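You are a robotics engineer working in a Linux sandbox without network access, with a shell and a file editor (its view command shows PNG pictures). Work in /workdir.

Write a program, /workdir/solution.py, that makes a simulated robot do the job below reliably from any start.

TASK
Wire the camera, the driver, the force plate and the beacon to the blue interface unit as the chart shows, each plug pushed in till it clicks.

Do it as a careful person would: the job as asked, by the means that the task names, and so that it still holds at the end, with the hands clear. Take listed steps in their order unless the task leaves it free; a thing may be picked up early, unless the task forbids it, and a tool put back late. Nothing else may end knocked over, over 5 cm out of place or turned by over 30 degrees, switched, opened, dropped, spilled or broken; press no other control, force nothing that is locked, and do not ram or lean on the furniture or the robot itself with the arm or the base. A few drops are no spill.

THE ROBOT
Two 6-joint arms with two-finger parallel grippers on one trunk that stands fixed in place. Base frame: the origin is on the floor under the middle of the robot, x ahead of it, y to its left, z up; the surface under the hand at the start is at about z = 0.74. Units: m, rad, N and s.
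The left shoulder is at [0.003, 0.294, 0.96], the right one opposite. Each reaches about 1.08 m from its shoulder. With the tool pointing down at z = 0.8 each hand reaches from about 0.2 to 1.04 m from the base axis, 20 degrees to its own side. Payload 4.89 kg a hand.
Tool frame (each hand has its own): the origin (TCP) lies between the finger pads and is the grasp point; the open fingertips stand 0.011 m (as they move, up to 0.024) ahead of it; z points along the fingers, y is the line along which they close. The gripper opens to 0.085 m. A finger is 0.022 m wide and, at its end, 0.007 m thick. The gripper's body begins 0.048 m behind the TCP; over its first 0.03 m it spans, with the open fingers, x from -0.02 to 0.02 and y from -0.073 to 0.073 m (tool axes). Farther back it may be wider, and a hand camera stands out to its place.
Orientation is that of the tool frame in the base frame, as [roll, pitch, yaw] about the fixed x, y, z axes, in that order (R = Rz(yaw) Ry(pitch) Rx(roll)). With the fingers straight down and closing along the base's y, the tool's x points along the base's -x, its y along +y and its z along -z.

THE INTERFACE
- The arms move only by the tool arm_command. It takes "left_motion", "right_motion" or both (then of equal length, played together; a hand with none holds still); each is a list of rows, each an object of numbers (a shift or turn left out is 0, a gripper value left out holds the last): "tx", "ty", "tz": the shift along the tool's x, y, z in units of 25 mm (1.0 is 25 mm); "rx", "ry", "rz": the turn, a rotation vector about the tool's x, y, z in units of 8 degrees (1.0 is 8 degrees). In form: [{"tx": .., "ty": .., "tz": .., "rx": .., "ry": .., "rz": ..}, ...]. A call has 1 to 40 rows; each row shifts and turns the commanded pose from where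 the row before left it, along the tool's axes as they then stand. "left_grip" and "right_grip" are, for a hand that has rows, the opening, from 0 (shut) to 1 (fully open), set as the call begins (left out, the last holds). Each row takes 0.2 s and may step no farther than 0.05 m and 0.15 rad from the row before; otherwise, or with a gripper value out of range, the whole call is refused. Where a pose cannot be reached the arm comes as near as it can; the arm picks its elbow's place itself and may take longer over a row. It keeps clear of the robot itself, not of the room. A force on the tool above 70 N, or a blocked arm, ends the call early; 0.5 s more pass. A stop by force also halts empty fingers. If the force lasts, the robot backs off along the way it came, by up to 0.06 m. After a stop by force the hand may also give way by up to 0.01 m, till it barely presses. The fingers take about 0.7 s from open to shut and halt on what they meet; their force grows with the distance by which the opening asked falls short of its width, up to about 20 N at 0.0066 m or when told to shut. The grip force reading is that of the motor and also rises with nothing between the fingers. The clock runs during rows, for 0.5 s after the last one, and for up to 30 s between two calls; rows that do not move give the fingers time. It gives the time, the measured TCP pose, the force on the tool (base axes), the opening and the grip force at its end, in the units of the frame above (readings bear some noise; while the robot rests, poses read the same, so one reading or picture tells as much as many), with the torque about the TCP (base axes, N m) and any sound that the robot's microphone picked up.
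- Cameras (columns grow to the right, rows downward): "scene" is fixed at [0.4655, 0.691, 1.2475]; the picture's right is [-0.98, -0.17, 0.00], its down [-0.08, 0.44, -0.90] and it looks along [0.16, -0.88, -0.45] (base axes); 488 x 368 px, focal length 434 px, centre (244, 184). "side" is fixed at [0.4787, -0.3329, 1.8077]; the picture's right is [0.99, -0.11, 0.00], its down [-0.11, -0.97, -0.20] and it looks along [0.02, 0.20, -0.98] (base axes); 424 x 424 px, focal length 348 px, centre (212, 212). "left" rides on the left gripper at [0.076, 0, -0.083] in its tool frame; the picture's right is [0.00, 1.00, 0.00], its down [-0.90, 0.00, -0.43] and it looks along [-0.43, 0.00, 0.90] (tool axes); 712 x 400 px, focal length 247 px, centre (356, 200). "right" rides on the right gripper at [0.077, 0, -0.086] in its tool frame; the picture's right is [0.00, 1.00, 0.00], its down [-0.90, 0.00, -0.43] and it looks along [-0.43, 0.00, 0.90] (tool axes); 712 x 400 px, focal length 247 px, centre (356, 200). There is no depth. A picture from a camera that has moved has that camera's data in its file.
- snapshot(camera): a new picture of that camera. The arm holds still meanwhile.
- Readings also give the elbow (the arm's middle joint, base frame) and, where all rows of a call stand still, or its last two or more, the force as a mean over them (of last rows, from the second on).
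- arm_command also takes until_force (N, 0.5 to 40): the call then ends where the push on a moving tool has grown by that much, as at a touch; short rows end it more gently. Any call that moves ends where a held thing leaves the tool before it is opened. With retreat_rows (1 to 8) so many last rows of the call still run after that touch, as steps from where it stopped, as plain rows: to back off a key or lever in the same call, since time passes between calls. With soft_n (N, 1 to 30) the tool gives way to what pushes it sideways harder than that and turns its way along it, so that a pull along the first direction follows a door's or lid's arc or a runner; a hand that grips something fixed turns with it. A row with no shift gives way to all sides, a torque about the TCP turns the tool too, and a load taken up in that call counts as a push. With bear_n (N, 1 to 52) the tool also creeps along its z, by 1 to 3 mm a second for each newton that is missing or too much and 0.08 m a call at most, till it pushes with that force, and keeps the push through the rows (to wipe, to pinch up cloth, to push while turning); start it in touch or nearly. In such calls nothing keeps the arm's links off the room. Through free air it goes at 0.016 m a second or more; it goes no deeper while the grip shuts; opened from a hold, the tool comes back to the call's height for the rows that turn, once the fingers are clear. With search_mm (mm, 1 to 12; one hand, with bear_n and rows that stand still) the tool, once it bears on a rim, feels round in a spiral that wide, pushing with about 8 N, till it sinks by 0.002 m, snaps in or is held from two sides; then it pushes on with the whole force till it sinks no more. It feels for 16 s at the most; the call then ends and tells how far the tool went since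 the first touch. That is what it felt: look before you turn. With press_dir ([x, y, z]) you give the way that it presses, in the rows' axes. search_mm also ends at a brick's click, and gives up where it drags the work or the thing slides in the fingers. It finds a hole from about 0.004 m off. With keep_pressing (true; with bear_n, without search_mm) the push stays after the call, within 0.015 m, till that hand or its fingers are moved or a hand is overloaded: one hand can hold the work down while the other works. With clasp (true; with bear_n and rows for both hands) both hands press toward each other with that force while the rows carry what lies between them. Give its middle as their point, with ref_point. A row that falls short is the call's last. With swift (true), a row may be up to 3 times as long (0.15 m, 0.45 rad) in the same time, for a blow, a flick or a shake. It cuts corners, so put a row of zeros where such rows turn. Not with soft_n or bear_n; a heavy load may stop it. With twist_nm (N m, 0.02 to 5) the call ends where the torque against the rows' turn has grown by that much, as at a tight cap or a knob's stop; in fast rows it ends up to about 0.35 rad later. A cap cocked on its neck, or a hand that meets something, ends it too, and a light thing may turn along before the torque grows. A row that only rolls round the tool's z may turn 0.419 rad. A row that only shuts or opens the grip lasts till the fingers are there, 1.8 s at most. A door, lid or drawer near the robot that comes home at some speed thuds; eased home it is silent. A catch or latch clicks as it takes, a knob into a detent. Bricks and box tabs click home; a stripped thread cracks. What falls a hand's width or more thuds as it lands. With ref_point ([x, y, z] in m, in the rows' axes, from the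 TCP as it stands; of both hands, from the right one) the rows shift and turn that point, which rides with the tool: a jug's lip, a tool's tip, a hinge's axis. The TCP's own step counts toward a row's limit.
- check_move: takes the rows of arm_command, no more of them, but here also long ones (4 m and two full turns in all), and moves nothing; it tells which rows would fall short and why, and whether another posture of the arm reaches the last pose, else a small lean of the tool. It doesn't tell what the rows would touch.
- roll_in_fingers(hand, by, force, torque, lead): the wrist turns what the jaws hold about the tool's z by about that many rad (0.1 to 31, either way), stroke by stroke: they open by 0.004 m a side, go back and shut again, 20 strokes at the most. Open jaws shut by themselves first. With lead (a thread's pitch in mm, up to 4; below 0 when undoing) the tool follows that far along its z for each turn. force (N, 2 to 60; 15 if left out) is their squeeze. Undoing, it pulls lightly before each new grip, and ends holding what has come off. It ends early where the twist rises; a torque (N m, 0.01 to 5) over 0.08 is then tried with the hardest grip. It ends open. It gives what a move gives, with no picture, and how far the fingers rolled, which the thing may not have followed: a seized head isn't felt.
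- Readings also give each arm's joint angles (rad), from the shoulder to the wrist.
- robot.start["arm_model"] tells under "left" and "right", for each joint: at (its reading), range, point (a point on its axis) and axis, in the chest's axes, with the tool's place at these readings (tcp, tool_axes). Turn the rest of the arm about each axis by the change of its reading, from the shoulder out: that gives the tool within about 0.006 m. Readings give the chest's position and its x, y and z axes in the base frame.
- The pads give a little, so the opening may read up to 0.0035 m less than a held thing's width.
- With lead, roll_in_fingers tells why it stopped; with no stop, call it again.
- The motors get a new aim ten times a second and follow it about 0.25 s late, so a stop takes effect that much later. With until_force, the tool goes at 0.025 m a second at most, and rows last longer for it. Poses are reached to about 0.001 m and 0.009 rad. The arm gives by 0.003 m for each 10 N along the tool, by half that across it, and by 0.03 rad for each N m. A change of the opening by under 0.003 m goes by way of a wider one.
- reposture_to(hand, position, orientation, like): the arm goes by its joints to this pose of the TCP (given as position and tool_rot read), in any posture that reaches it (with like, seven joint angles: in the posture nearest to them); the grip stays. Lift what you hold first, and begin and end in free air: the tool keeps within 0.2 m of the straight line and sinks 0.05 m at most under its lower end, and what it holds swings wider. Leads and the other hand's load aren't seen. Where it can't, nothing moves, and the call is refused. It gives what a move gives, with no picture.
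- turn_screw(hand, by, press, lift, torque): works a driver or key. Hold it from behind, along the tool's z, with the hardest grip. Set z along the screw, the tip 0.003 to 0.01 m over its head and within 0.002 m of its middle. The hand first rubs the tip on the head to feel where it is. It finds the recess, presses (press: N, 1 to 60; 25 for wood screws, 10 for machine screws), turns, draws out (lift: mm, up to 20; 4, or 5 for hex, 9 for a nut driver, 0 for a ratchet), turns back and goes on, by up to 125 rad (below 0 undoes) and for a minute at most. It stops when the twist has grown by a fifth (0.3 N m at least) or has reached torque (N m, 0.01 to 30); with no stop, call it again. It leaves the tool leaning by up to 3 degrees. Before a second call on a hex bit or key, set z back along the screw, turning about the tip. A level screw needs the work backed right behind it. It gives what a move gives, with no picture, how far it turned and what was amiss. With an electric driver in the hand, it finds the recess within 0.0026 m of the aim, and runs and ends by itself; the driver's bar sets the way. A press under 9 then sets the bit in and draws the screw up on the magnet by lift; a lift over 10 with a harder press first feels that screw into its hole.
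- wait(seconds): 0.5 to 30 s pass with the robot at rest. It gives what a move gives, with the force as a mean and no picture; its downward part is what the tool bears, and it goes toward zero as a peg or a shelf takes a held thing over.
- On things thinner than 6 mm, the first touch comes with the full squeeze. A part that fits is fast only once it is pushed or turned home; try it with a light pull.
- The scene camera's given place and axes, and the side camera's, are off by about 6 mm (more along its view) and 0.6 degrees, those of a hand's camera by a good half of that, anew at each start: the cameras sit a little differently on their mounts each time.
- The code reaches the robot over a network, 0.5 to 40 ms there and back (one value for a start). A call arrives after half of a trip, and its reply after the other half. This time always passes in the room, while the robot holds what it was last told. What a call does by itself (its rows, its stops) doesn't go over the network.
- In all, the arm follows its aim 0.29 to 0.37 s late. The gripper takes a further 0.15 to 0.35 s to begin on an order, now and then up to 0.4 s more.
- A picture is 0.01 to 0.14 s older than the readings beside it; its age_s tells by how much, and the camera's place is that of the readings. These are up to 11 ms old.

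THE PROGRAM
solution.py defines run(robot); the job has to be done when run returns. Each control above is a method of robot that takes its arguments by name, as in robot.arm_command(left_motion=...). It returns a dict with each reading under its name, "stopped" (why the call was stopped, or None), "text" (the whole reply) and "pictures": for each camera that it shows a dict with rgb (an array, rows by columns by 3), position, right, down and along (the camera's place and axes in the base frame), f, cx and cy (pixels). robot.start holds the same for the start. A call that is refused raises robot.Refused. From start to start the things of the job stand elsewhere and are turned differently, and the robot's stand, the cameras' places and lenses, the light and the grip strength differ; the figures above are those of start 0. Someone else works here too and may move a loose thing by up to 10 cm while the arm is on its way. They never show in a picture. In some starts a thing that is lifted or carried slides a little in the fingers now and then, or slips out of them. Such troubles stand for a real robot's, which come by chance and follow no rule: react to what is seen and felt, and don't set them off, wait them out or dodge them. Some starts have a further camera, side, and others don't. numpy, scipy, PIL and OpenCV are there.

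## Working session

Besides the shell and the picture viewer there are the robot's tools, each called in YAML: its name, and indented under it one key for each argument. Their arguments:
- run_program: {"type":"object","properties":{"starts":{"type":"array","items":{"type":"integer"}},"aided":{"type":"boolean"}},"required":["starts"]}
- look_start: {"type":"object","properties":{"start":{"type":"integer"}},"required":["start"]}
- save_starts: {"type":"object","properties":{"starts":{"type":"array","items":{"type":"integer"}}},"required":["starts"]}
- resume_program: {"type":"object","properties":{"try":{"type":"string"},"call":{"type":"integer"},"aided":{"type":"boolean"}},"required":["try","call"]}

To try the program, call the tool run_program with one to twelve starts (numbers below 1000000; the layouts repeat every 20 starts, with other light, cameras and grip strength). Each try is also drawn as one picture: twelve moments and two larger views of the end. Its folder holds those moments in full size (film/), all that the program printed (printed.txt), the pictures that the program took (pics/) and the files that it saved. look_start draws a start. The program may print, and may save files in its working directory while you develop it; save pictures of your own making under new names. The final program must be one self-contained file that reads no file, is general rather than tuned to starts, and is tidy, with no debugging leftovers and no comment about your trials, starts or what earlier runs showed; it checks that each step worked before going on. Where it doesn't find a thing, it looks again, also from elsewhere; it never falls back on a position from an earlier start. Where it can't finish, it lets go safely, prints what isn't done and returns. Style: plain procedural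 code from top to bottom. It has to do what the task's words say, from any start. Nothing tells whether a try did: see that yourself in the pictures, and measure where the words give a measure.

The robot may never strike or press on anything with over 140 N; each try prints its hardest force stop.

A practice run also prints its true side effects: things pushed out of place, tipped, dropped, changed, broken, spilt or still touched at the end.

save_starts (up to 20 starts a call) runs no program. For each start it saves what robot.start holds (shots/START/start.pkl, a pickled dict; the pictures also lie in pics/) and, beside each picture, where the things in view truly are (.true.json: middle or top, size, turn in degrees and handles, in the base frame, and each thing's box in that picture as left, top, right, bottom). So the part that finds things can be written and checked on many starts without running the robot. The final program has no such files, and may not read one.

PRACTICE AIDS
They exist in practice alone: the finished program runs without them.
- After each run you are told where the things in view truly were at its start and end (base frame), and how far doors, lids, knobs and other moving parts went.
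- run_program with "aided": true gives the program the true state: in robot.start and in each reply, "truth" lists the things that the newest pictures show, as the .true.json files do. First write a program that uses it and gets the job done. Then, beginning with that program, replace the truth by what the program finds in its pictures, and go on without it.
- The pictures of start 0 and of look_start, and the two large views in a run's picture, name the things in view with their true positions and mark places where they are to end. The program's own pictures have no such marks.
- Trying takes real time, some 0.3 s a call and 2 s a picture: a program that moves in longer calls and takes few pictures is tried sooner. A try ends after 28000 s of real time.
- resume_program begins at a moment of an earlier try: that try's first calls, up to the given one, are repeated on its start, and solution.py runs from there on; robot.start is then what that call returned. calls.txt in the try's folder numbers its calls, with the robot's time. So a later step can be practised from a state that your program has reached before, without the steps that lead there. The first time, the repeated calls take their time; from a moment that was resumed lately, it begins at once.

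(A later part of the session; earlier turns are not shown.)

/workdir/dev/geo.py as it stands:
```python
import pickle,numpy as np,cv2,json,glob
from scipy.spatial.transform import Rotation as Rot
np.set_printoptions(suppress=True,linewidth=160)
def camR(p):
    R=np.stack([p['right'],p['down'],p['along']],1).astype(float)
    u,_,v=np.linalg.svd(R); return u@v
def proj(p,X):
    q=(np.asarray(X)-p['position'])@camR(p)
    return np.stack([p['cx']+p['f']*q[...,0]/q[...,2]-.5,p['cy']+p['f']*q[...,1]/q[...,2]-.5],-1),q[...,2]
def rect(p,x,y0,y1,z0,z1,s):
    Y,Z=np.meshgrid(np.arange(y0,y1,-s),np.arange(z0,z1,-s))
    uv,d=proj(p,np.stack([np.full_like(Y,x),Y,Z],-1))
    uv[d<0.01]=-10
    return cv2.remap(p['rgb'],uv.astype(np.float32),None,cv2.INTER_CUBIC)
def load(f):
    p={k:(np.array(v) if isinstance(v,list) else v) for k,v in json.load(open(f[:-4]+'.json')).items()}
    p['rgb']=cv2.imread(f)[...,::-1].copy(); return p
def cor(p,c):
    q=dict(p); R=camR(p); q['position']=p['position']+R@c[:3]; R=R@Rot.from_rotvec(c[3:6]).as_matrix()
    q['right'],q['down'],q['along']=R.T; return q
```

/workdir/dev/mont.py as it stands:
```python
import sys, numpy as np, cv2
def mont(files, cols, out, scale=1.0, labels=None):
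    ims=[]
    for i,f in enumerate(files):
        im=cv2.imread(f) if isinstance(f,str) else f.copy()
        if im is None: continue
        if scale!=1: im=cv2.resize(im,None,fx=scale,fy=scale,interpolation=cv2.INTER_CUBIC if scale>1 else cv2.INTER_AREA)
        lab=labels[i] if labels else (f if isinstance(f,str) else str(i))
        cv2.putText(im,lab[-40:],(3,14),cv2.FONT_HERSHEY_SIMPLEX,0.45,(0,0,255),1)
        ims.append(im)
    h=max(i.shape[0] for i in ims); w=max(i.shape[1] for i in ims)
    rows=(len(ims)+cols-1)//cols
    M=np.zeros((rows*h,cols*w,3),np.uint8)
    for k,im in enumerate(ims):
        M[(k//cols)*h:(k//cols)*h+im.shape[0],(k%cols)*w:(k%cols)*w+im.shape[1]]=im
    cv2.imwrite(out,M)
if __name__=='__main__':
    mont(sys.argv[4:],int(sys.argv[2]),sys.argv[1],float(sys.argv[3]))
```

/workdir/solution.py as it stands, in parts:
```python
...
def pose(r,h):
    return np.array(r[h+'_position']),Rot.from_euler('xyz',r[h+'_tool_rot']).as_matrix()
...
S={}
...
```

```bash
cd /workdir; cat runs/004_start0/out.txt | grep -v '^ ' | tr -s ' ' | cut -c1-210
```

```text
{'stopped': None, 'text': 'every row is in reach', 'every row is in reach': '', 'truth': [{'name': 'black lead', 'centre': [0.562, 0.2, 0.743], 'corners': [[0.497, 0.177, 0.742], [0.629, 0.108, 0.747], [0.674, 
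green hover l [ 632.8 -120.8 827.1] e [0.4 0.1 0.6] [ 0.2 -0.1 0.1] F [-0.4 1.1 -0.2] w 0.0385 0.1 t 11.5 
down l [ 632.8 -120.8 767.1] e [ 0.6 0.9 -0.6] [ 0.2 -0. 0.1] F [-0.6 0.1 0.6] w 0.0385 0.1 t 13.3 
shut l [ 632.8 -120.8 767.1] e [ 0.5 0.9 -0.4] [ 0.2 -0.1 0.1] F [-0.1 -0.2 0.2] w 0.019 19.8 t 15.8 
lift l [ 632.8 -120.8 802.1] e [ 0.2 -0.1 -0.5] [ 0.2 -0.1 0.1] F [-0.1 0. -0.1] w 0.019 19.6 t 17.8 
home [ 0.7592517 -0.1467 0.79906694]
carry l [ 732.3 -146.7 799.1] e [-0.6 0.6 0.1] [-0.3 0.1 -0.1] F [-0.2 -0.3 -0.3] w 0.0187 20.2 t 20.3 
pre l [ 742.3 -146.7 799.1] e [-0.3 0.2 -0.3] [-0.3 0.1 -0.1] F [ 0.1 0. -0.1] w 0.0187 19.6 t 27.3 
push -12 l [ 747.3 -146.7 799.1] e [-1. 1.1 0.3] [-0.3 0.1 -0.1] F [-0. 0.2 -0.2] w 0.0187 19.7 t 29.0 
push -8 l [ 751.3 -146.7 799.1] e [-1.5 0.5 -0.2] [-0.3 0.3 -0. ] F [-2.8 -0.2 -1.4] w 0.0187 19.7 t 30.6 
push -3 l [ 756.3 -146.7 799.1] e [-3. 0.7 -0.2] [-0.3 0.4 -0.2] F [-5.2 -1.1 -1.3] w 0.0187 19.3 t 32.3 
push -2 l [ 757.3 -146.7 799.1] e [-3.5 0.5 -0.3] [-0.3 0.5 -0.1] F [-6.7 -0.8 -0.8] w 0.0187 19.6 t 33.5 
push -1 l [ 758.3 -146.7 799.1] e [-4. 0.5 -0.2] [-0.3 0.6 -0.1] F [-8. -0.2 -0.6] w 0.0187 19.8 t 34.7 
push 0 l [ 759.3 -146.7 799.1] e [-4.3 0.3 -0.1] [-0.3 0.6 -0.1] F [-9.7 -0. -0.6] w 0.0187 19.2 t 36.0 
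push 1 l [ 760.3 -146.7 799.1] e [-5. 0.3 -0.2] [-0.3 0.6 -0.1] F [-10.8 0.3 0.8] w 0.0187 19.6 t 37.2 
push 2 l [ 761.3 -146.7 799.1] e [-3.4 0.2 -0.4] [-0.2 0.3 -0. ] F [-9.1 0.7 1.6] w 0.0187 20.1 t 38.4 {'heard': 'snap'}
push 3 l [ 762.3 -146.7 799.1] e [-4.2 0.2 -0.3] [-0.2 0.4 -0. ] F [-8.9 -0.1 0.8] w 0.0187 19.9 t 39.7 
push 4 l [ 763.3 -146.7 799.1] e [-3.9 0.2 -0.5] [-0.2 0.4 -0. ] F [-11.3 -0.1 0.7] w 0.0187 19.3 t 40.9 
open l [ 763.3 -146.7 799.1] e [-4. 0.2 -0.4] [-0.2 0.4 -0. ] F [-0.4 -0. 0.1] w 0.0342 0.1 t 43.4 
up l [ 753.3 -146.7 859.1] e [0.1 0.8 0.5] [-0.1 -0.1 0. ] F [ 0.3 0.2 -0.2] w 0.0342 0.0 t 45.2 
[([0.676, -0.002, 0.748], -86.0, 90), ([0.767, -0.147, 0.78], -90.0, 89)]
black hover l [645. 101.3 827.1] e [-0.3 0.6 0.1] [-0. 0.1 0.1] F [ 0.3 0.1 -0.1] w 0.038 0.2 t 58.8 
down l [645. 101.3 767.1] e [ 0.6 0.9 -0.6] [0.1 0. 0.1] F [ 0.3 -0.2 0.7] w 0.038 0.1 t 60.6 
shut l [645. 101.3 767.1] e [ 0.6 0.9 -0.7] [0.1 0. 0.1] F [-0.2 -0. 0.1] w 0.0201 19.7 t 63.5 
lift l [645. 101.3 802.1] e [-0.1 -0.2 -0.1] [0.1 0. 0.1] F [-0.1 0. -0.3] w 0.0201 19.0 t 65.5 
home [ 0.7592517 -0.0997 0.79956694]
carry l [736.3 -99.7 799.6] e [-0.5 0.8 1. ] [-0.2 -0.1 -0.1] F [-0.1 -0.1 -1.2] w 0.0201 19.4 t 69.1 
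pre l [746.3 -99.7 799.6] e [-1. 0.8 0.6] [-0.2 -0.1 -0.1] F [-0.1 0.1 -0.2] w 0.0201 19.8 t 76.4 
push -8 l [751.3 -99.7 799.6] e [-0.9 1.3 -0.6] [-0.3 -0.1 -0.2] F [-0.4 -0.4 -0.3] w 0.0201 19.6 t 78.1 
push -3 l [756.3 -99.7 799.6] e [-2.8 0.5 -0.6] [-0.2 0.3 -0.1] F [-5.9 1.1 -1.9] w 0.0201 20.1 t 79.7 
push -2 l [757.3 -99.7 799.6] e [-3.2 0.3 -0.2] [-0.1 0.4 -0.1] F [-7.1 0.9 -2.1] w 0.0201 19.7 t 80.9 
push -1 l [758.3 -99.7 799.6] e [-4.1 0.3 -0.1] [ 0. 0.5 -0.1] F [-8.5 0.4 -1.8] w 0.0201 19.8 t 82.2 
push 0 l [759.3 -99.7 799.6] e [-4.6 0.3 -0.1] [ 0. 0.5 -0.2] F [-9.9 0.2 -1.6] w 0.0201 19.7 t 83.4 
push 1 l [760.3 -99.7 799.6] e [-5.2 0.2 -0.1] [ 0. 0.6 -0.2] F [-10.9 1.2 -1.4] w 0.0201 19.6 t 84.6 
push 2 l [761.3 -99.7 799.6] e [-4.4 0.4 -0.1] [-0.1 0.5 -0.2] F [-9.5 0. -1.7] w 0.0201 19.0 t 85.9 
push 3 l [762.3 -99.7 799.6] e [-3.8 0.1 -0.3] [-0.1 0.5 -0.2] F [-9.2 -0.4 -1.6] w 0.0201 19.9 t 87.1 {'heard': 'snap'}
push 4 l [763.3 -99.7 799.6] e [-4. 0.2 -0.2] [-0. 0.7 -0.2] F [-12.2 0.4 -2.7] w 0.0201 19.8 t 88.3 
open l [763.3 -99.7 799.6] e [-4. 0.1 -0.2] [-0. 0.7 -0.2] F [-0.2 0.1 -0.1] w 0.0338 0.0 t 90.8 
up l [753.3 -99.7 859.6] e [0.1 1.7 1.2] [ 0.1 0.2 -0.1] F [ 0.5 0.5 -0.7] w 0.0338 0.0 t 92.6 
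[([0.699, 0.2, 0.747], -37.0, 90), ([0.765, -0.1, 0.78], -90.0, 89)]
white hover r [ 668.1 -220.8 827.1] e [-0.4 -0.7 0.1] [ 0.1 -0.1 -0.1] F [-0.6 0.3 -0.4] w 0.0392 0.0 t 112.0 
down r [ 668.1 -220.8 767.1] e [ 0.3 -0.4 0.9] [ 0.1 -0.1 -0.1] F [0.4 0.2 0. ] w 0.0392 0.1 t 113.8 
shut r [ 668.1 -220.8 767.1] e [ 0.2 -0.4 0.9] [ 0.1 -0.1 -0.1] F [-0.1 -0.1 -0.1] w 0.0162 20.1 t 116.1 
lift r [ 668.1 -220.8 802.1] e [ 0.5 -0.9 2.7] [ 0.1 -0.1 -0.1] F [-0.1 0.1 -0.5] w 0.0162 19.8 t 118.1 
home [ 0.7592517 -0.1937 0.79906694]
carry r [ 715.3 -193.7 799.1] e [-0.8 0. -0.1] [ 0.2 -0.2 0.2] F [-0.2 0.1 -0.2] w 0.0162 19.5 t 120.0 
pre r [ 725.3 -193.7 799.1] e [-0.8 -0.6 0.3] [ 0.2 -0.2 0.2] F [-0.1 -0. -0.1] w 0.0162 19.6 t 127.0 
push -29 r [ 730.3 -193.7 799.1] e [-1.6 -0.2 0.5] [ 0.2 -0.2 0.2] F [0.3 0.1 0.1] w 0.0162 20.2 t 128.7 
push -25 r [ 734.3 -193.7 799.1] e [-1.9 -0.3 0.5] [ 0.2 -0.2 0.4] F [-0.3 0.2 -0. ] w 0.0162 19.7 t 130.3 
push -21 r [ 738.3 -193.7 799.1] e [-0.7 -0.3 0.5] [ 0.3 -0.2 0.4] F [-0.9 2.6 -0.1] w 0.0162 19.9 t 132.0 
push -17 r [ 742.3 -193.7 799.1] e [-1.8 0.3 0.7] [-0.2 -0.1 0.2] F [-3.2 1.4 0.1] w 0.0162 20.1 t 133.6 
push -13 r [ 746.3 -193.7 799.1] e [-1.3 0.1 0.5] [-0.1 -0.3 0.3] F [-2.9 2.5 1.4] w 0.0162 19.9 t 135.2 
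push -9 r [ 750.3 -193.7 799.1] e [-2.4 0.2 0.7] [-0.2 -0.1 0.3] F [-7.2 1.6 2.2] w 0.0162 20.3 t 136.9 
push -5 r [ 754.3 -193.7 799.1] e [-4.7 0.5 0.3] [-0.4 0.4 0. ] F [-13. -0.7 2.6] w 0.0162 19.5 t 138.5 
push -3 r [ 756.3 -193.7 799.1] e [-3.1 0.4 0.5] [-0.2 0.3 0.2] F [-10.3 0.9 1.7] w 0.0162 19.8 t 139.9 
push -2 r [ 757.3 -193.7 799.1] e [-2.9 0.3 0.2] [-0.2 0.3 0.2] F [-10.7 0.9 1.6] w 0.0162 20.0 t 141.2 
push -1 r [ 758.3 -193.7 799.1] e [-2.8 0.2 0.3] [-0.2 0.3 0.2] F [-10.5 0.9 1.4] w 0.0162 20.0 t 142.4 
push 0 r [ 759.3 -193.7 799.1] e [-2.9 0.4 0.5] [-0.2 0.3 0.2] F [-10.2 1.4 1.6] w 0.0162 20.1 t 143.6 
push 1 r [ 760.3 -193.7 799.1] e [-2.7 0.3 0.3] [-0.2 0.3 0.2] F [-10.6 1.2 1.5] w 0.0162 19.6 t 144.8 
push 2 r [ 761.3 -193.7 799.1] e [-3. 0.3 0.5] [-0.2 0.3 0.2] F [-10.4 1.4 1.2] w 0.0162 19.4 t 146.1 {'heard': 'snap'}
push 3 r [ 762.3 -193.7 799.1] e [-3.1 0.2 0.5] [-0.2 0.3 0.2] F [-10.2 1.1 1.2] w 0.0162 19.5 t 147.3 
push 4 r [ 763.3 -193.7 799.1] e [-3.8 0.2 0.6] [-0.2 0.4 0.2] F [-11.8 1. 1.8] w 0.0162 20.2 t 148.6 
open r [ 763.3 -193.7 799.1] e [-3.9 0.1 0.7] [-0.2 0.5 0.2] F [-0.1 0.1 -0.1] w 0.0343 0.0 t 151.0 
up r [ 753.3 -193.7 859.1] e [0.6 0.3 0. ] [-0.1 -0. 0.2] F [-0.4 1.1 0.3] w 0.0343 0.0 t 152.9 
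[([0.699, -0.346, 0.748], -96.0, 90), ([0.776, -0.193, 0.78], -90.0, 91)]
orange hover r [ 681.3 -293.1 827.1] e [-0.1 0.1 0.2] [-0. -0. -0.] F [0.5 0.4 0.2] w 0.0385 0.1 t 165.2 
down r [ 681.3 -293.1 767.1] e [-1.1 0.5 1.9] [-0. -0. -0.] F [-0.7 -1.1 0.7] w 0.0385 0.1 t 167.1 
shut r [ 681.3 -293.1 767.1] e [-1.1 0.5 1.9] [-0. -0. -0.] F [ 0.1 -0. 0.1] w 0.015 19.7 t 169.5 
lift r [ 681.3 -293.1 802.1] e [-1.4 0.6 1.3] [-0. -0. -0.] F [ 0.3 0.4 -0.1] w 0.015 19.7 t 171.6 
home [ 0.7592517 -0.2877 0.79956694]
carry r [ 735.3 -287.7 799.6] e [-0.3 -1. 1.1] [-0.1 0. 0.2] F [ 0.5 -0.2 0. ] w 0.015 19.5 t 173.8 
pre r [ 745.3 -287.7 799.6] e [-0.4 0.9 0.9] [-0.2 0. 0.2] F [ 0.1 0.1 -0.4] w 0.015 19.5 t 181.1 
push -9 r [ 750.3 -287.7 799.6] e [-0.8 0.1 1.6] [-0.1 0. 0.2] F [-2.4 1.3 0.3] w 0.015 20.1 t 182.7 
push -5 r [ 754.3 -287.7 799.6] e [-2.5 0.3 1.6] [-0.1 0.1 0.3] F [-6.2 1.2 1.6] w 0.015 20.4 t 184.3 
push -3 r [ 756.3 -287.7 799.6] e [-3.2 0.3 1.7] [-0.1 0.5 0.2] F [-10.1 0.5 1.5] w 0.015 19.6 t 185.8 
push -2 r [ 757.3 -287.7 799.6] e [-3.4 0. 1.2] [-0.1 0.6 0.2] F [-11.8 0.2 1.9] w 0.015 19.5 t 187.0 
push -1 r [ 758.3 -287.7 799.6] e [-2.4 0.1 1.2] [-0.1 0.4 0.2] F [-9.3 0.6 1.3] w 0.015 20.2 t 188.2 
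push 0 r [ 759.3 -287.7 799.6] e [-2.1 0.2 1.1] [-0.1 0.3 0.2] F [-9.1 0.5 3.2] w 0.015 19.8 t 189.5 {'heard': 'snap'}
push 1 r [ 760.3 -287.7 799.6] e [-2.9 0.2 1.1] [-0.1 0.4 0.2] F [-8.9 0.8 1.9] w 0.015 19.4 t 190.7 
push 2 r [ 761.3 -287.7 799.6] e [-3.6 0.2 1.1] [-0.1 0.5 0.2] F [-12.3 0.4 3.8] w 0.015 20.1 t 191.9 
push 3 r [ 762.3 -287.7 799.6] e [-4.5 0.2 1. ] [-0.2 0.7 0.2] F [-16. -0.3 4.7] w 0.015 20.3 t 193.2 
push 4 r [ 763.3 -287.7 799.6] e [-4.6 0.3 1. ] [-0.2 1. 0.1] F [-17.8 -0.8 3.4] w 0.015 19.6 t 194.4 
open r [ 763.3 -287.7 799.6] e [-4.9 0.3 0.1] [-0.2 1.1 0.1] F [0. 0. 0.4] w 0.0336 0.1 t 197.1 
up r [ 753.3 -287.7 859.6] e [ 0.8 -0.4 0.4] [0. 0.1 0.1] F [ 0.6 0.2 -0.7] w 0.0336 0.0 t 198.9 
[([0.655, -0.415, 0.748], -110.0, 90), ([0.766, -0.287, 0.779], -90.0, 92)]
```

```bash
cd /workdir; python3 - <<'E'
import sys; sys.path.insert(0,'dev')
from geo import *
from mont import mont
A=pickle.load(open('runs/004_start0/log.pkl','rb'))
ims=[];lab=[]
for k in range(4):
    for j in [2,3,5,4,7]:
        l=A[k*10+j]; im=l[2]['pictures'][l[1]]['rgb'][...,::-1]
        im=im[170:350,266:446] if j in(2,3,5) else im[90:270,(170 if k<2 else 360):(350 if k<2 else 540)]
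        ims.append(im[::-1,::-1].copy()); lab.append(f'{k} {j}')
mont(ims,5,'v/a.png',2,lab)
E
```

```text
(no output)
```

View /workdir/v/a.png

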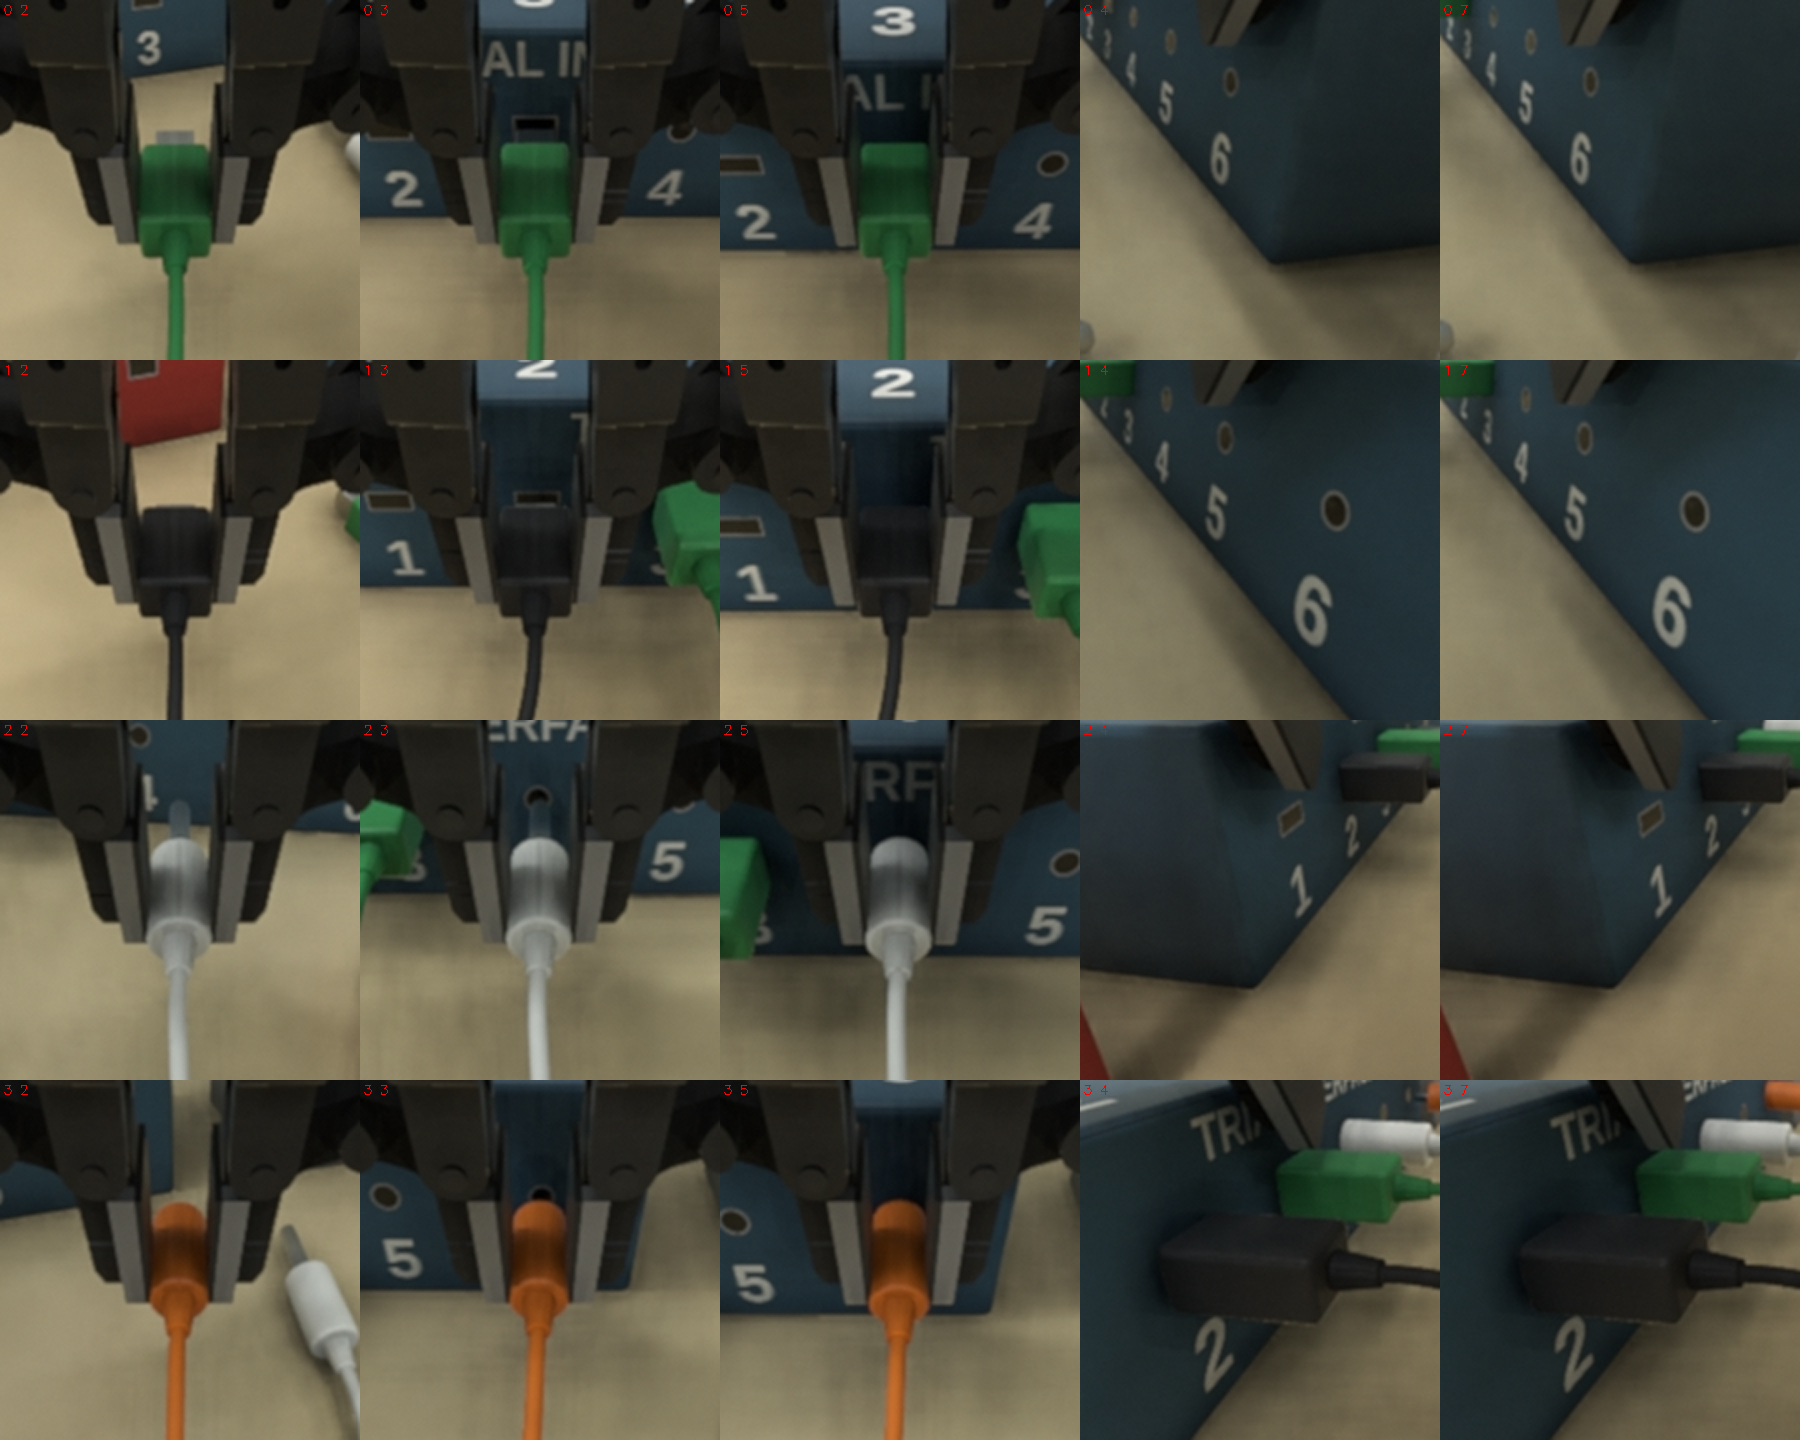

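View /workdir/runs/004_start0/film.png

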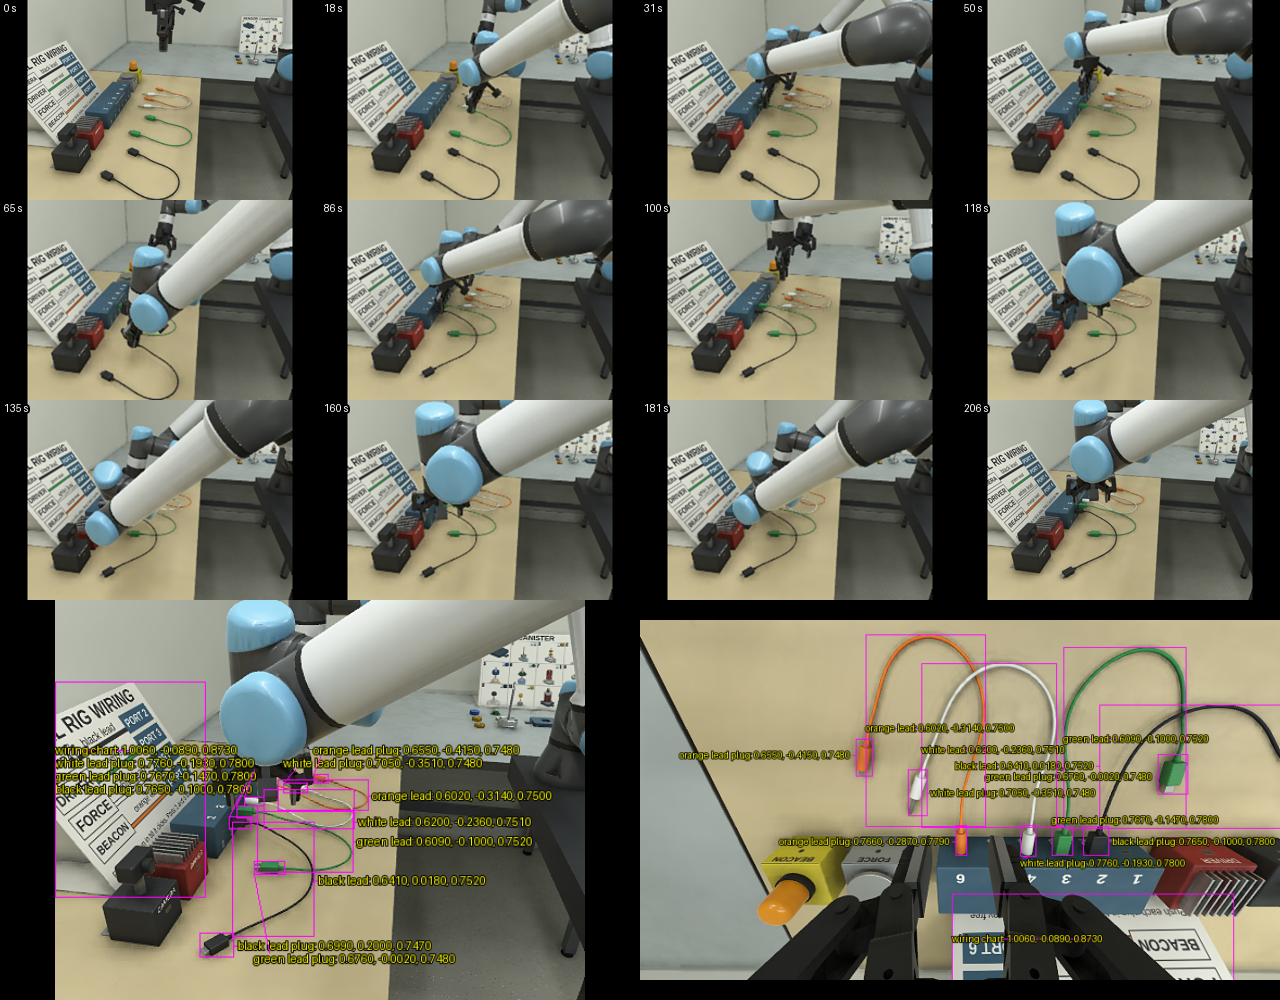

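```bash
cd /workdir; mkdir -p src; cat > src/p0_head.py <<'E'
"""Wire the camera, the driver, the force plate and the beacon to the interface unit."""
import cv2
import numpy as np
from scipy.optimize import least_squares
from scipy.spatial.transform import Rotation

# The leads in the order of the job. Sizes are width, height and length in m; "along" is about
# where the device's socket is looked for, to the left of the middle of the interface unit.
LEADS = {
    "black": dict(device="camera", along=0.345, round=False, body=(0.020, 0.015), tip=(0.0120, 0.0045, 0.009)),
    "green": dict(device="driver", along=0.235, round=False, body=(0.019, 0.016), tip=(0.0117, 0.0080, 0.013)),
    "white": dict(device="force plate", along=-0.235, round=True, body=(0.016, 0.016), tip=(0.0063, 0.0063, 0.030)),
    "orange": dict(device="beacon", along=-0.345, round=True, body=(0.015, 0.015), tip=(0.0055, 0.0055, 0.010)),
}
BODY_LENGTH = 0.032
SLEEVE_LENGTH = 0.010
PORT_FITS = {1: "black", 2: "black", 3: "green", 4: "white", 5: "white", 6: "orange"}
PORT_PITCH = 0.047
UNIT_WIDTH = 0.295
SOCKET_HEIGHT = 0.040
ROUGH_TABLE_Z = 0.74

SIDE = {"left": 1.0, "right": -1.0}
FULL_OPENING = 0.085
FINGER_REACH = 0.0238
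FINGER_WIDTH = 0.022
GRASP_TILT = np.radians(12)
CRUISE_HEIGHT = 0.17
UP = np.array([0.0, 0.0, 1.0])


E
cat > src/p1_motion.py <<'E'
# ---------------------------------------------------------------- moving

def turned(yaw, pitch=0.0, roll=0.0):
    """Axes whose x heads along yaw and rises by pitch, rolled about the heading."""
    return Rotation.from_euler("ZXY", [yaw, roll, -pitch]).as_matrix()


def tool_axes(yaw, tilt, roll=0.0):
    """Tool axes with the fingers down, tilted toward the heading, and the camera behind them."""
    return turned(yaw, tilt, roll) @ np.diag([-1.0, 1.0, -1.0])


def wrap(angle):
    return (angle + np.pi) % (2 * np.pi) - np.pi


def tool_pose(job, hand):
    reading = job["reading"]
    return (np.array(reading[hand + "_position"], float),
            Rotation.from_euler("xyz", reading[hand + "_tool_rot"]).as_matrix())


def tool_force(job, hand):
    reading = job["reading"]
    return np.array(reading.get(hand + "_mean force", reading[hand + "_wrist_force"]), float)


def rows_between(start, goal, shares):
    """Rows that pass the given shares (0 to 1) of the straight way between two poses."""
    turn = Rotation.from_matrix(start[1].T @ goal[1]).as_rotvec()
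    rows = []
    for before, after in zip(shares, shares[1:]):
        axes = start[1] @ Rotation.from_rotvec(turn * before).as_matrix()
        step = np.r_[axes.T @ (goal[0] - start[0]) / 0.025, np.degrees(turn) / 8] * (after - before)
        rows.append(dict(zip(("tx", "ty", "tz", "rx", "ry", "rz"), step.tolist())))
    return rows


def move(job, hand, position, axes, opening=None, pace=1.0, rest=0, **options):
    """Ease the tool straight to a pose. Tells whether it went all the way."""
    start, goal = job["aim"][hand], (np.array(position, float), axes)
    turn = Rotation.from_matrix(start[1].T @ axes)
    span = max(np.linalg.norm(goal[0] - start[0]) / 0.048, turn.magnitude() / 0.14) / pace
    count = int(np.ceil(1.9 * span + 1.5 * np.sqrt(span) + 0.9))
    if count + rest > 40:
        halfway = start[1] @ Rotation.from_rotvec(turn.as_rotvec() / 2).as_matrix()
        return (move(job, hand, (start[0] + goal[0]) / 2, halfway, opening, pace, **options)
                and move(job, hand, position, axes, None, pace, rest, **options))
    t = np.linspace(0, 1, count + 1)
    options[hand + "_motion"] = rows_between(start, goal, t ** 3 * (10 - 15 * t + 6 * t * t)) + [{}] * rest
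    if opening is not None:
        options[hand + "_grip"] = float(np.clip(opening / FULL_OPENING, 0, 1))
    job["reading"] = reading = job["robot"].arm_command(**options)
    arrived = not reading["stopped"] and np.linalg.norm(tool_pose(job, hand)[0] - goal[0]) < 0.015
    arrived = arrived and not any("out of reach" in key for key in reading)
    job["aim"][hand] = goal if arrived else tool_pose(job, hand)
    return arrived


def settle(job, hand, position, axes, tolerance=0.0005):
    """Go to a pose in free air and trim away what the readings show to be left."""
    if not move(job, hand, position, axes, pace=0.5):
        return False
    for _ in range(5):
        at, now = tool_pose(job, hand)
        askew = Rotation.from_matrix(now.T @ axes).magnitude() > 0.01
        if np.abs(at - position).max() < tolerance and not askew:
            break
        job["aim"][hand] = (position + np.clip(0.7 * (at - position), -0.002, 0.002), now if askew else axes)
        move(job, hand, position, axes, pace=0.3)
    return np.linalg.norm(tool_pose(job, hand)[0] - position) < 0.003


def travel(job, hand, position, axes, opening=None):
    """Bring the empty hand to a pose over the top of everything on the table."""
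    position = np.array(position, float)
    at, now = job["aim"][hand]
    cruise = job["origin"][2] + CRUISE_HEIGHT
    if at[2] < cruise - 0.005:
        move(job, hand, [at[0], at[1], cruise], now)
    arrived = move(job, hand, [position[0], position[1], max(position[2], cruise)], axes, opening)
    return arrived and (position[2] >= cruise or move(job, hand, position, axes))


def park(job, hand):
    position = np.array([0.50, -0.12 + 0.56 * SIDE[hand], ROUGH_TABLE_Z + 0.32])
    if np.linalg.norm(job["aim"][hand][0] - position) > 0.02:
        travel(job, hand, position, tool_axes(0, 0))


def make_room(job, hand):
    park(job, "right" if hand == "left" else "left")


# ---------------------------------------------------------------- pictures

def corrected(picture, mount):
    """A picture with its camera's pose put right by a shift and a turn on the mount."""
    u, _, vt = np.linalg.svd(np.stack([picture["right"], picture["down"], picture["along"]], axis=1))
    axes = u @ vt
    return dict(picture, place=picture["position"] + axes @ mount[:3],
                axes=axes @ Rotation.from_rotvec(mount[3:]).as_matrix())


def look(job, hand):
    picture = job["robot"].snapshot(camera=hand)["pictures"][hand]
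    return corrected(dict(picture, hand=hand, rgb=np.asarray(picture["rgb"], np.float32)), job["mount"][hand])


def project(view, points):
    local = (np.asarray(points) - view["place"]) @ view["axes"]
    depth = np.maximum(local[..., 2:], 1e-3)
    return view["f"] * local[..., :2] / depth + [view["cx"] - 0.5, view["cy"] - 0.5]


def on_level(view, pixels, z):
    """Where the rays through the pixels meet the height z."""
    flat = (np.asarray(pixels, float) - [view["cx"] - 0.5, view["cy"] - 0.5]) / view["f"]
    rays = np.concatenate([flat, np.ones_like(flat[..., :1])], axis=-1) @ view["axes"].T
    return view["place"] + rays * (z - view["place"][2]) / np.minimum(rays[..., 2:], -1e-3)


def in_picture(view, pixels, margin=0):
    height, width = view["rgb"].shape[:2]
    return np.all((pixels >= margin) & (pixels <= [width - 1 - margin, height - 1 - margin]), axis=-1)


def sample(image, pixels, how=cv2.INTER_LINEAR):
    """The image's values at a two-dimensional array of pixels."""
    return cv2.remap(image, np.clip(pixels, -9, 9999).astype(np.float32), None, how, borderMode=cv2.BORDER_REPLICATE)


def rig_point(job, ahead, along, height):
    """A point given from the foot of the unit's front: into the unit, to the left, and up."""
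    return job["origin"] + turned(job["yaw"]) @ np.array([ahead, along, height])


def look_at(job, hand, target, distance, yaw, tilt, roll=0.0, direct=False):
    """Take a picture with the target in its middle; the angles are in degrees."""
    axes = tool_axes(job["yaw"] + np.radians(yaw), np.radians(tilt), np.radians(roll))
    place, along = job["camera"][hand]
    (move if direct else travel)(job, hand, target - axes @ (place + along * distance), axes, FULL_OPENING)
    return look(job, hand)


E
cat > src/p2_rig.py <<'E'
# ---------------------------------------------------------------- the sockets

def unit_foot(view):
    """The middle and the heading of the blue unit's lower front edge, or None."""
    red, green, blue = cv2.split(cv2.GaussianBlur(view["rgb"], (0, 0), 0.8))
    mask = ((blue > 1.22 * red + 3) & (blue > 0.95 * green)).astype(np.uint8)
    count, labels, stats, _ = cv2.connectedComponentsWithStats(cv2.morphologyEx(mask, cv2.MORPH_OPEN, np.ones((3, 3))))
    for label in 1 + np.argsort(-stats[1:, cv2.CC_STAT_AREA])[:6]:
        pixels = np.argwhere(labels == label)[:, ::-1]
        if len(pixels) < 1000 or not in_picture(view, pixels, 2).all():
            continue
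        points = on_level(view, pixels, ROUGH_TABLE_Z)
        yaws = np.radians(np.arange(-25, 25.1, 0.25))
        depths = (points @ turned(yaw)[:, 0] for yaw in yaws)
        yaw = yaws[np.argmax([np.exp((np.percentile(d, 0.5) - d).clip(None, 0) / 0.003).sum() for d in depths])]
        local = points @ turned(yaw)
        front = np.percentile(local[:, 0], 0.5)
        edge = local[local[:, 0] < front + 0.008, 1]
        if abs(np.ptp(edge) - UNIT_WIDTH) < 0.035:
            return turned(yaw) @ [front, (edge.min() + edge.max()) / 2, ROUGH_TABLE_Z], yaw
    return None


def find_unit(job):
    for hand, x, y, tilt in (("left", 0.52, -0.08, 25), ("left", 0.48, 0.12, 20), ("right", 0.52, -0.2, 25),
                             ("right", 0.48, -0.4, 20), ("right", 0.42, -0.1, 10), ("left", 0.56, -0.05, 35)):
        make_room(job, hand)
        travel(job, hand, [x, y, ROUGH_TABLE_Z + 0.25], tool_axes(0, np.radians(tilt)), FULL_OPENING)
        foot = unit_foot(look(job, hand))
        if foot:
            job["origin"], job["yaw"] = foot
            return True
    return False


def face_grid(job, middle, half_width, half_height, step):
    """Points of the rig's front around a middle, laid out as one sees them from the robot."""
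    columns, rows = (np.arange(-round(half / step), round(half / step) + 1) * step for half in (half_width, half_height))
    return middle - columns[None, :, None] * turned(job["yaw"])[:, 1] - rows[:, None, None] * UP


def socket_scores(job, view, grid, colour, step):
    """For each point of a face grid, the share of its surroundings that a socket and its rim explain."""
    lead = LEADS[colour]
    across, down = np.meshgrid(*(np.arange(-round(half / step), round(half / step) + 1) * step for half in (0.010, 0.008)))
    if lead["round"]:
        outside = np.hypot(across, down) - lead["tip"][0] / 2
    else:
        outside = np.maximum(abs(across) - lead["tip"][0] / 2, abs(down) - lead["tip"][1] / 2)
    shapes = [cv2.GaussianBlur(np.clip(0.5 - (outside - grown) / step, 0, 1), (0, 0), 0.0006 / step).ravel()
              for grown in (0.0006, 0.0012)]
    basis = np.linalg.qr(np.stack([np.ones(outside.size)] + shapes, axis=1))[0]
    face = sample(view["rgb"], project(view, grid), cv2.INTER_CUBIC)
    face -= face.mean(axis=(0, 1))
    parts = [(cv2.filter2D(face, -1, column.reshape(outside.shape)) ** 2).sum(axis=2) for column in basis.T]
    total = cv2.boxFilter(face * face, -1, outside.shape[::-1], normalize=False).sum(axis=2)
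    return (parts[1] + parts[2]) / (total - parts[0] + 12 * outside.size)


def spot_socket(job, view, guess, colour, reach):
    """The pixel of a socket's middle within reach of a guessed place, or None."""
    if not in_picture(view, project(view, guess), 25):
        return None
    step = 0.0003
    grid = face_grid(job, guess, reach + 0.011, reach + 0.009, step)
    scores = socket_scores(job, view, grid, colour, step)
    near = np.linalg.norm(grid - guess, axis=2) < reach
    row, column = np.unravel_index(np.argmax(scores * near), scores.shape)
    peak = scores[row - 1:row + 2, column - 1:column + 2]
    if peak[1, 1] < 0.55 or peak[1, 1] < peak.max():
        return None
    down, across = ((a - c) / (2 * (a - 2 * b + c) - 1e-9) for a, b, c in (peak[:, 1], peak[1]))
    return project(view, grid[row, column] + down * (grid[1, 0] - grid[0, 0]) + across * (grid[0, 1] - grid[0, 0]))


def spot_ports(job, view):
    """The pixels of the unit's ports by number, searched for as one evenly spaced row."""
    step = 0.0006
    grid = face_grid(job, rig_point(job, 0, 0, SOCKET_HEIGHT), 0.19, 0.04, step)
    scores = {colour: cv2.dilate(socket_scores(job, view, grid, colour, step), np.ones((5, 5))) for colour in LEADS}
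    columns = grid.shape[1] // 2 + np.arange(-60, 61)
    best, guesses = 0, {}
    for pitch in PORT_PITCH / step * np.arange(0.85, 1.15, 0.005):
        shifts = {port: round((port - 3.5) * pitch) for port in PORT_FITS}
        total = sum(scores[colour][:, columns + shifts[port]] for port, colour in PORT_FITS.items())
        row, column = np.unravel_index(total.argmax(), total.shape)
        if total[row, column] > best:
            best = total[row, column]
            guesses = {port: grid[row, columns[column] + shift] for port, shift in shifts.items()}
    found = {port: spot_socket(job, view, guess, PORT_FITS[port], 0.004) for port, guess in guesses.items()}
    found = {port: pixel for port, pixel in found.items() if pixel is not None}
    return found if len(found) >= 4 else {}


def socket_place(job, name):
    return rig_point(job, *job["sockets"][name])


def adjust(job):
    """Fit the rig, the devices' sockets and both camera mounts to all sightings; gives the error in pixels."""
    devices = [lead["device"] for lead in LEADS.values()]
    in_row = np.array([[0, lead["along"], SOCKET_HEIGHT] for lead in LEADS.values()]).ravel()

    def misses(values):
        job["origin"], job["yaw"] = values[:3], values[3]
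        job["mount"] = {"left": values[4:10], "right": values[10:16]}
        job["sockets"].update(zip(devices, values[16:].reshape(-1, 3)))
        parts = [values[4:16] * 0.25 / 0.006, (values[16:] - in_row) * 0.25 / np.tile([0.0005, 0.005, 0.0005], 4),
                 [(values[2] - ROUGH_TABLE_Z) * 0.25 / 0.005]]
        for view, found in job["sightings"]:
            places = job["origin"] + np.array([job["sockets"][name] for name in found]) @ turned(job["yaw"]).T
            pixels = project(corrected(view, job["mount"][view["hand"]]), places)
            parts.append((pixels - list(found.values())).ravel())
        return np.concatenate(parts)

    start = np.r_[job["origin"], job["yaw"], job["mount"]["left"], job["mount"]["right"],
                  np.ravel([job["sockets"][name] for name in devices])]
    rough = least_squares(misses, start, loss="soft_l1", x_scale=0.001, max_nfev=15)
    fine = least_squares(misses, rough.x, loss="cauchy", f_scale=0.7, x_scale=0.001, max_nfev=15)
    return np.percentile(np.abs(misses(fine.x)[25:]), 80)


def measure_ports(job, hand):
    """Look at the ports from many sides, which also tells how the camera sits on the hand."""
    side = SIDE[hand]
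    good = 0
    for along, distance, yaw, tilt, roll in (
            (0.02, 0.24, 0, 35, 0), (0.03, 0.19, 0, 10, 0), (0.03, 0.20, -35, 30, 0), (0.02, 0.19, 0, 50, 0),
            (0.02, 0.20, 0, 30, 30), (0.03, 0.20, 25, 30, 0), (0.02, 0.20, 0, 30, -30),
            (0.05, 0.22, -20, 40, 15), (0.05, 0.22, 15, 40, -15), (0.0, 0.21, 0, 22, 0)):
        target = rig_point(job, 0, side * along, SOCKET_HEIGHT + 0.01)
        view = look_at(job, hand, target, distance, side * yaw, tilt, side * roll, direct=good > 0)
        found = spot_ports(job, view)
        if found:
            job["sightings"].append((view, found))
            good += 1
            if good in (1, 3):
                adjust(job)
        if good == 7:
            break
    return good >= 5 and adjust(job) < 1.0


def measure_device(job, hand, colour):
    name = LEADS[colour]["device"]
    good = 0
    for index, (yaw, tilt) in enumerate(((15, 42), (-15, 42), (0, 48), (25, 35), (-25, 35))):
        view = look_at(job, hand, socket_place(job, name) + 0.01 * UP, 0.21, yaw, tilt, direct=index > 0)
        pixel = spot_socket(job, view, socket_place(job, name), colour, 0.01 if index < 2 else 0.03)
        if pixel is not None:
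            job["sightings"].append((view, {name: pixel}))
            good += 1
        if good == 2:
            return adjust(job) < 1.0
    return False


def near_hand(colour):
    return "left" if LEADS[colour]["along"] > 0 else "right"


def measure_rig(job):
    """Find all the sockets. Gives what could not be found, or None."""
    if not find_unit(job):
        return "the interface unit"
    for hand in ("left", "right"):
        make_room(job, hand)
        if not measure_ports(job, hand):
            return "the ports"
        for colour, lead in LEADS.items():
            if near_hand(colour) == hand and not measure_device(job, hand, colour):
                return "the socket of the " + lead["device"]
    return None


E
cat > src/p8_begin.py <<'E'
# ---------------------------------------------------------------- the job

def new_job(robot):
    job = dict(robot=robot, reading=robot.start, origin=np.array([0.0, 0.0, ROUGH_TABLE_Z]), yaw=0.0,
               aim={}, camera={}, mount={}, sightings=[], clicked=set())
    job["sockets"] = {port: (0, (3.5 - port) * PORT_PITCH, SOCKET_HEIGHT) for port in PORT_FITS}
    job["sockets"].update({lead["device"]: (0, lead["along"], SOCKET_HEIGHT) for lead in LEADS.values()})
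    for hand in SIDE:
        at, axes = job["aim"][hand] = tool_pose(job, hand)
        picture = robot.start["pictures"][hand]
        job["camera"][hand] = (axes.T @ (picture["position"] - at), axes.T @ picture["along"])
        job["mount"][hand] = np.zeros(6)
    return job


E
cat > dev/hooks.py <<'E'

# ======== development hooks
import pickle, time, inspect
np.set_printoptions(suppress=True,linewidth=200)
LOG=[]
def P(*a):
    print(*a,file=open('out.txt','a'))
_look=look
def look(job,hand):
    r=job['robot'].snapshot(camera=hand); picture=r['pictures'][hand]
    v=corrected(dict(picture, hand=hand, rgb=np.asarray(picture["rgb"], np.float32)), job["mount"][hand])
    tag='<'.join(f.function for f in inspect.stack(0)[1:4])
    LOG.append(dict(v,rgb=cv2.imencode('.png',np.asarray(picture['rgb'],np.uint8))[1],truth=r.get('truth'),tag=tag,note=job.get('note'),tool=tool_pose(job,hand),width=job['reading'][hand+'_gripper_width'],clock=job['reading']['clock'],origin=job['origin'].copy(),yaw=job['yaw']))
    P('  look',len(LOG)-1,hand[0],tag)
    return v
_move=move
def move(job,hand,position,axes,*a,**k):
    ok=_move(job,hand,position,axes,*a,**k); r=job['reading']; p1,R1=tool_pose(job,hand); p=np.array(position,float)
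    ex={k:v for k,v in r.items() if k not in job['robot'].start and 'allow' not in k and 'mean' not in k and 'so far' not in k}
    P('   ',inspect.stack(0)[1].function,hand[0],(p*1000).round(1),'e',((p1-p)*1000).round(1),np.degrees(Rotation.from_matrix(R1@axes.T).as_rotvec()).round(1),'' if ok else 'NOT_ARRIVED',r['stopped'] or '','F',tool_force(job,hand).round(1),'w',r[hand+'_gripper_width'],r[hand+'_gripper_force'],'t',r['clock'],ex or '')
    return ok
def dump(job):
    pickle.dump(dict(log=LOG,job={k:v for k,v in job.items() if k not in('robot','reading','sightings')}),open('log.pkl','wb'))
E
cat > dev/collect.py <<'E'
def run(robot):
    job=new_job(robot)
    try:
        t=time.process_time()
        print(measure_rig(job),(job['origin']*1000).round(2),np.degrees(job['yaw']).round(2),adjust(job).round(2),[len(f) for v,f in job['sightings']],round(time.process_time()-t,1))
        print([(np.array(job['sockets'][l['device']])*1000).round(1).tolist() for l in LEADS.values()],(job['mount']['left']*1000).round(1),(job['mount']['right']*1000).round(1))
        for hand in ('right','left'):
            make_room(job,hand)
            job['note']='chart'
            look_at(job,hand,rig_point(job,0.22,0,0.2),0.33,0,45)
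            job['note']='survey'
            for al in (0.1,0.28):
                look_at(job,hand,rig_point(job,-0.03,al*SIDE[hand],0),0.33,0,0)
            job['note']='hover'
            T=LOG[-1]['truth']
            for t in T:
                if 'plug' in t['name'] and near_hand(t['name'].split()[0])==hand:
                    c=np.array(t['centre'])
                    travel(job,hand,c+[-0.007,0,0.09],tool_axes(np.radians(t['yaw']+90),GRASP_TILT),0.036); look(job,hand)
    finally:
        dump(job)
E
cat src/p0_head.py src/p1_motion.py src/p2_rig.py src/p8_begin.py dev/hooks.py dev/collect.py > solution.py
python3 - <<'E'
import solution as S,pickle,numpy as np
for s in range(20):
    d=pickle.load(open(f'shots/{s}/start.pkl','rb'))
    o=[]
    for h in ('left','right'):
        p=d['pictures'][h]; f=S.unit_foot(S.corrected(dict(p,rgb=p['rgb'].astype(np.float32)),np.zeros(6)))
        o.append(f and (f[0][:2].round(3).tolist(),round(float(np.degrees(f[1])),2)))
    print(s,o)
E
```

```text
0 [None, ([0.799, -0.159], 0.0)]
1 [None, None]
2 [([0.64, -0.133], 0.5), ([0.64, -0.116], 0.0)]
3 [([0.641, -0.131], 0.0), ([0.637, -0.106], 0.0)]
4 [([0.638, -0.18], 0.0), None]
5 [None, None]
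6 [([0.69, -0.229], 0.0), ([0.692, -0.206], 0.0)]
7 [None, None]
8 [([0.74, -0.182], 0.75), None]
9 [([0.738, -0.136], 0.0), ([0.737, -0.111], -0.5)]
10 [None, None]
11 [([0.738, -0.129], -0.5), ([0.739, -0.09], 0.0)]
12 [([0.734, -0.127], 0.0), None]
13 [([0.745, -0.125], 0.5), ([0.743, -0.102], 0.0)]
14 [([0.745, -0.131], 0.0), ([0.735, -0.109], 0.5)]
15 [([0.743, -0.13], 0.5), ([0.743, -0.102], 0.0)]
16 [None, None]
17 [([0.64, -0.129], 0.5), None]
18 [None, None]
19 [([0.692, -0.141], 0.0), ([0.691, -0.111], 0.0)]
```

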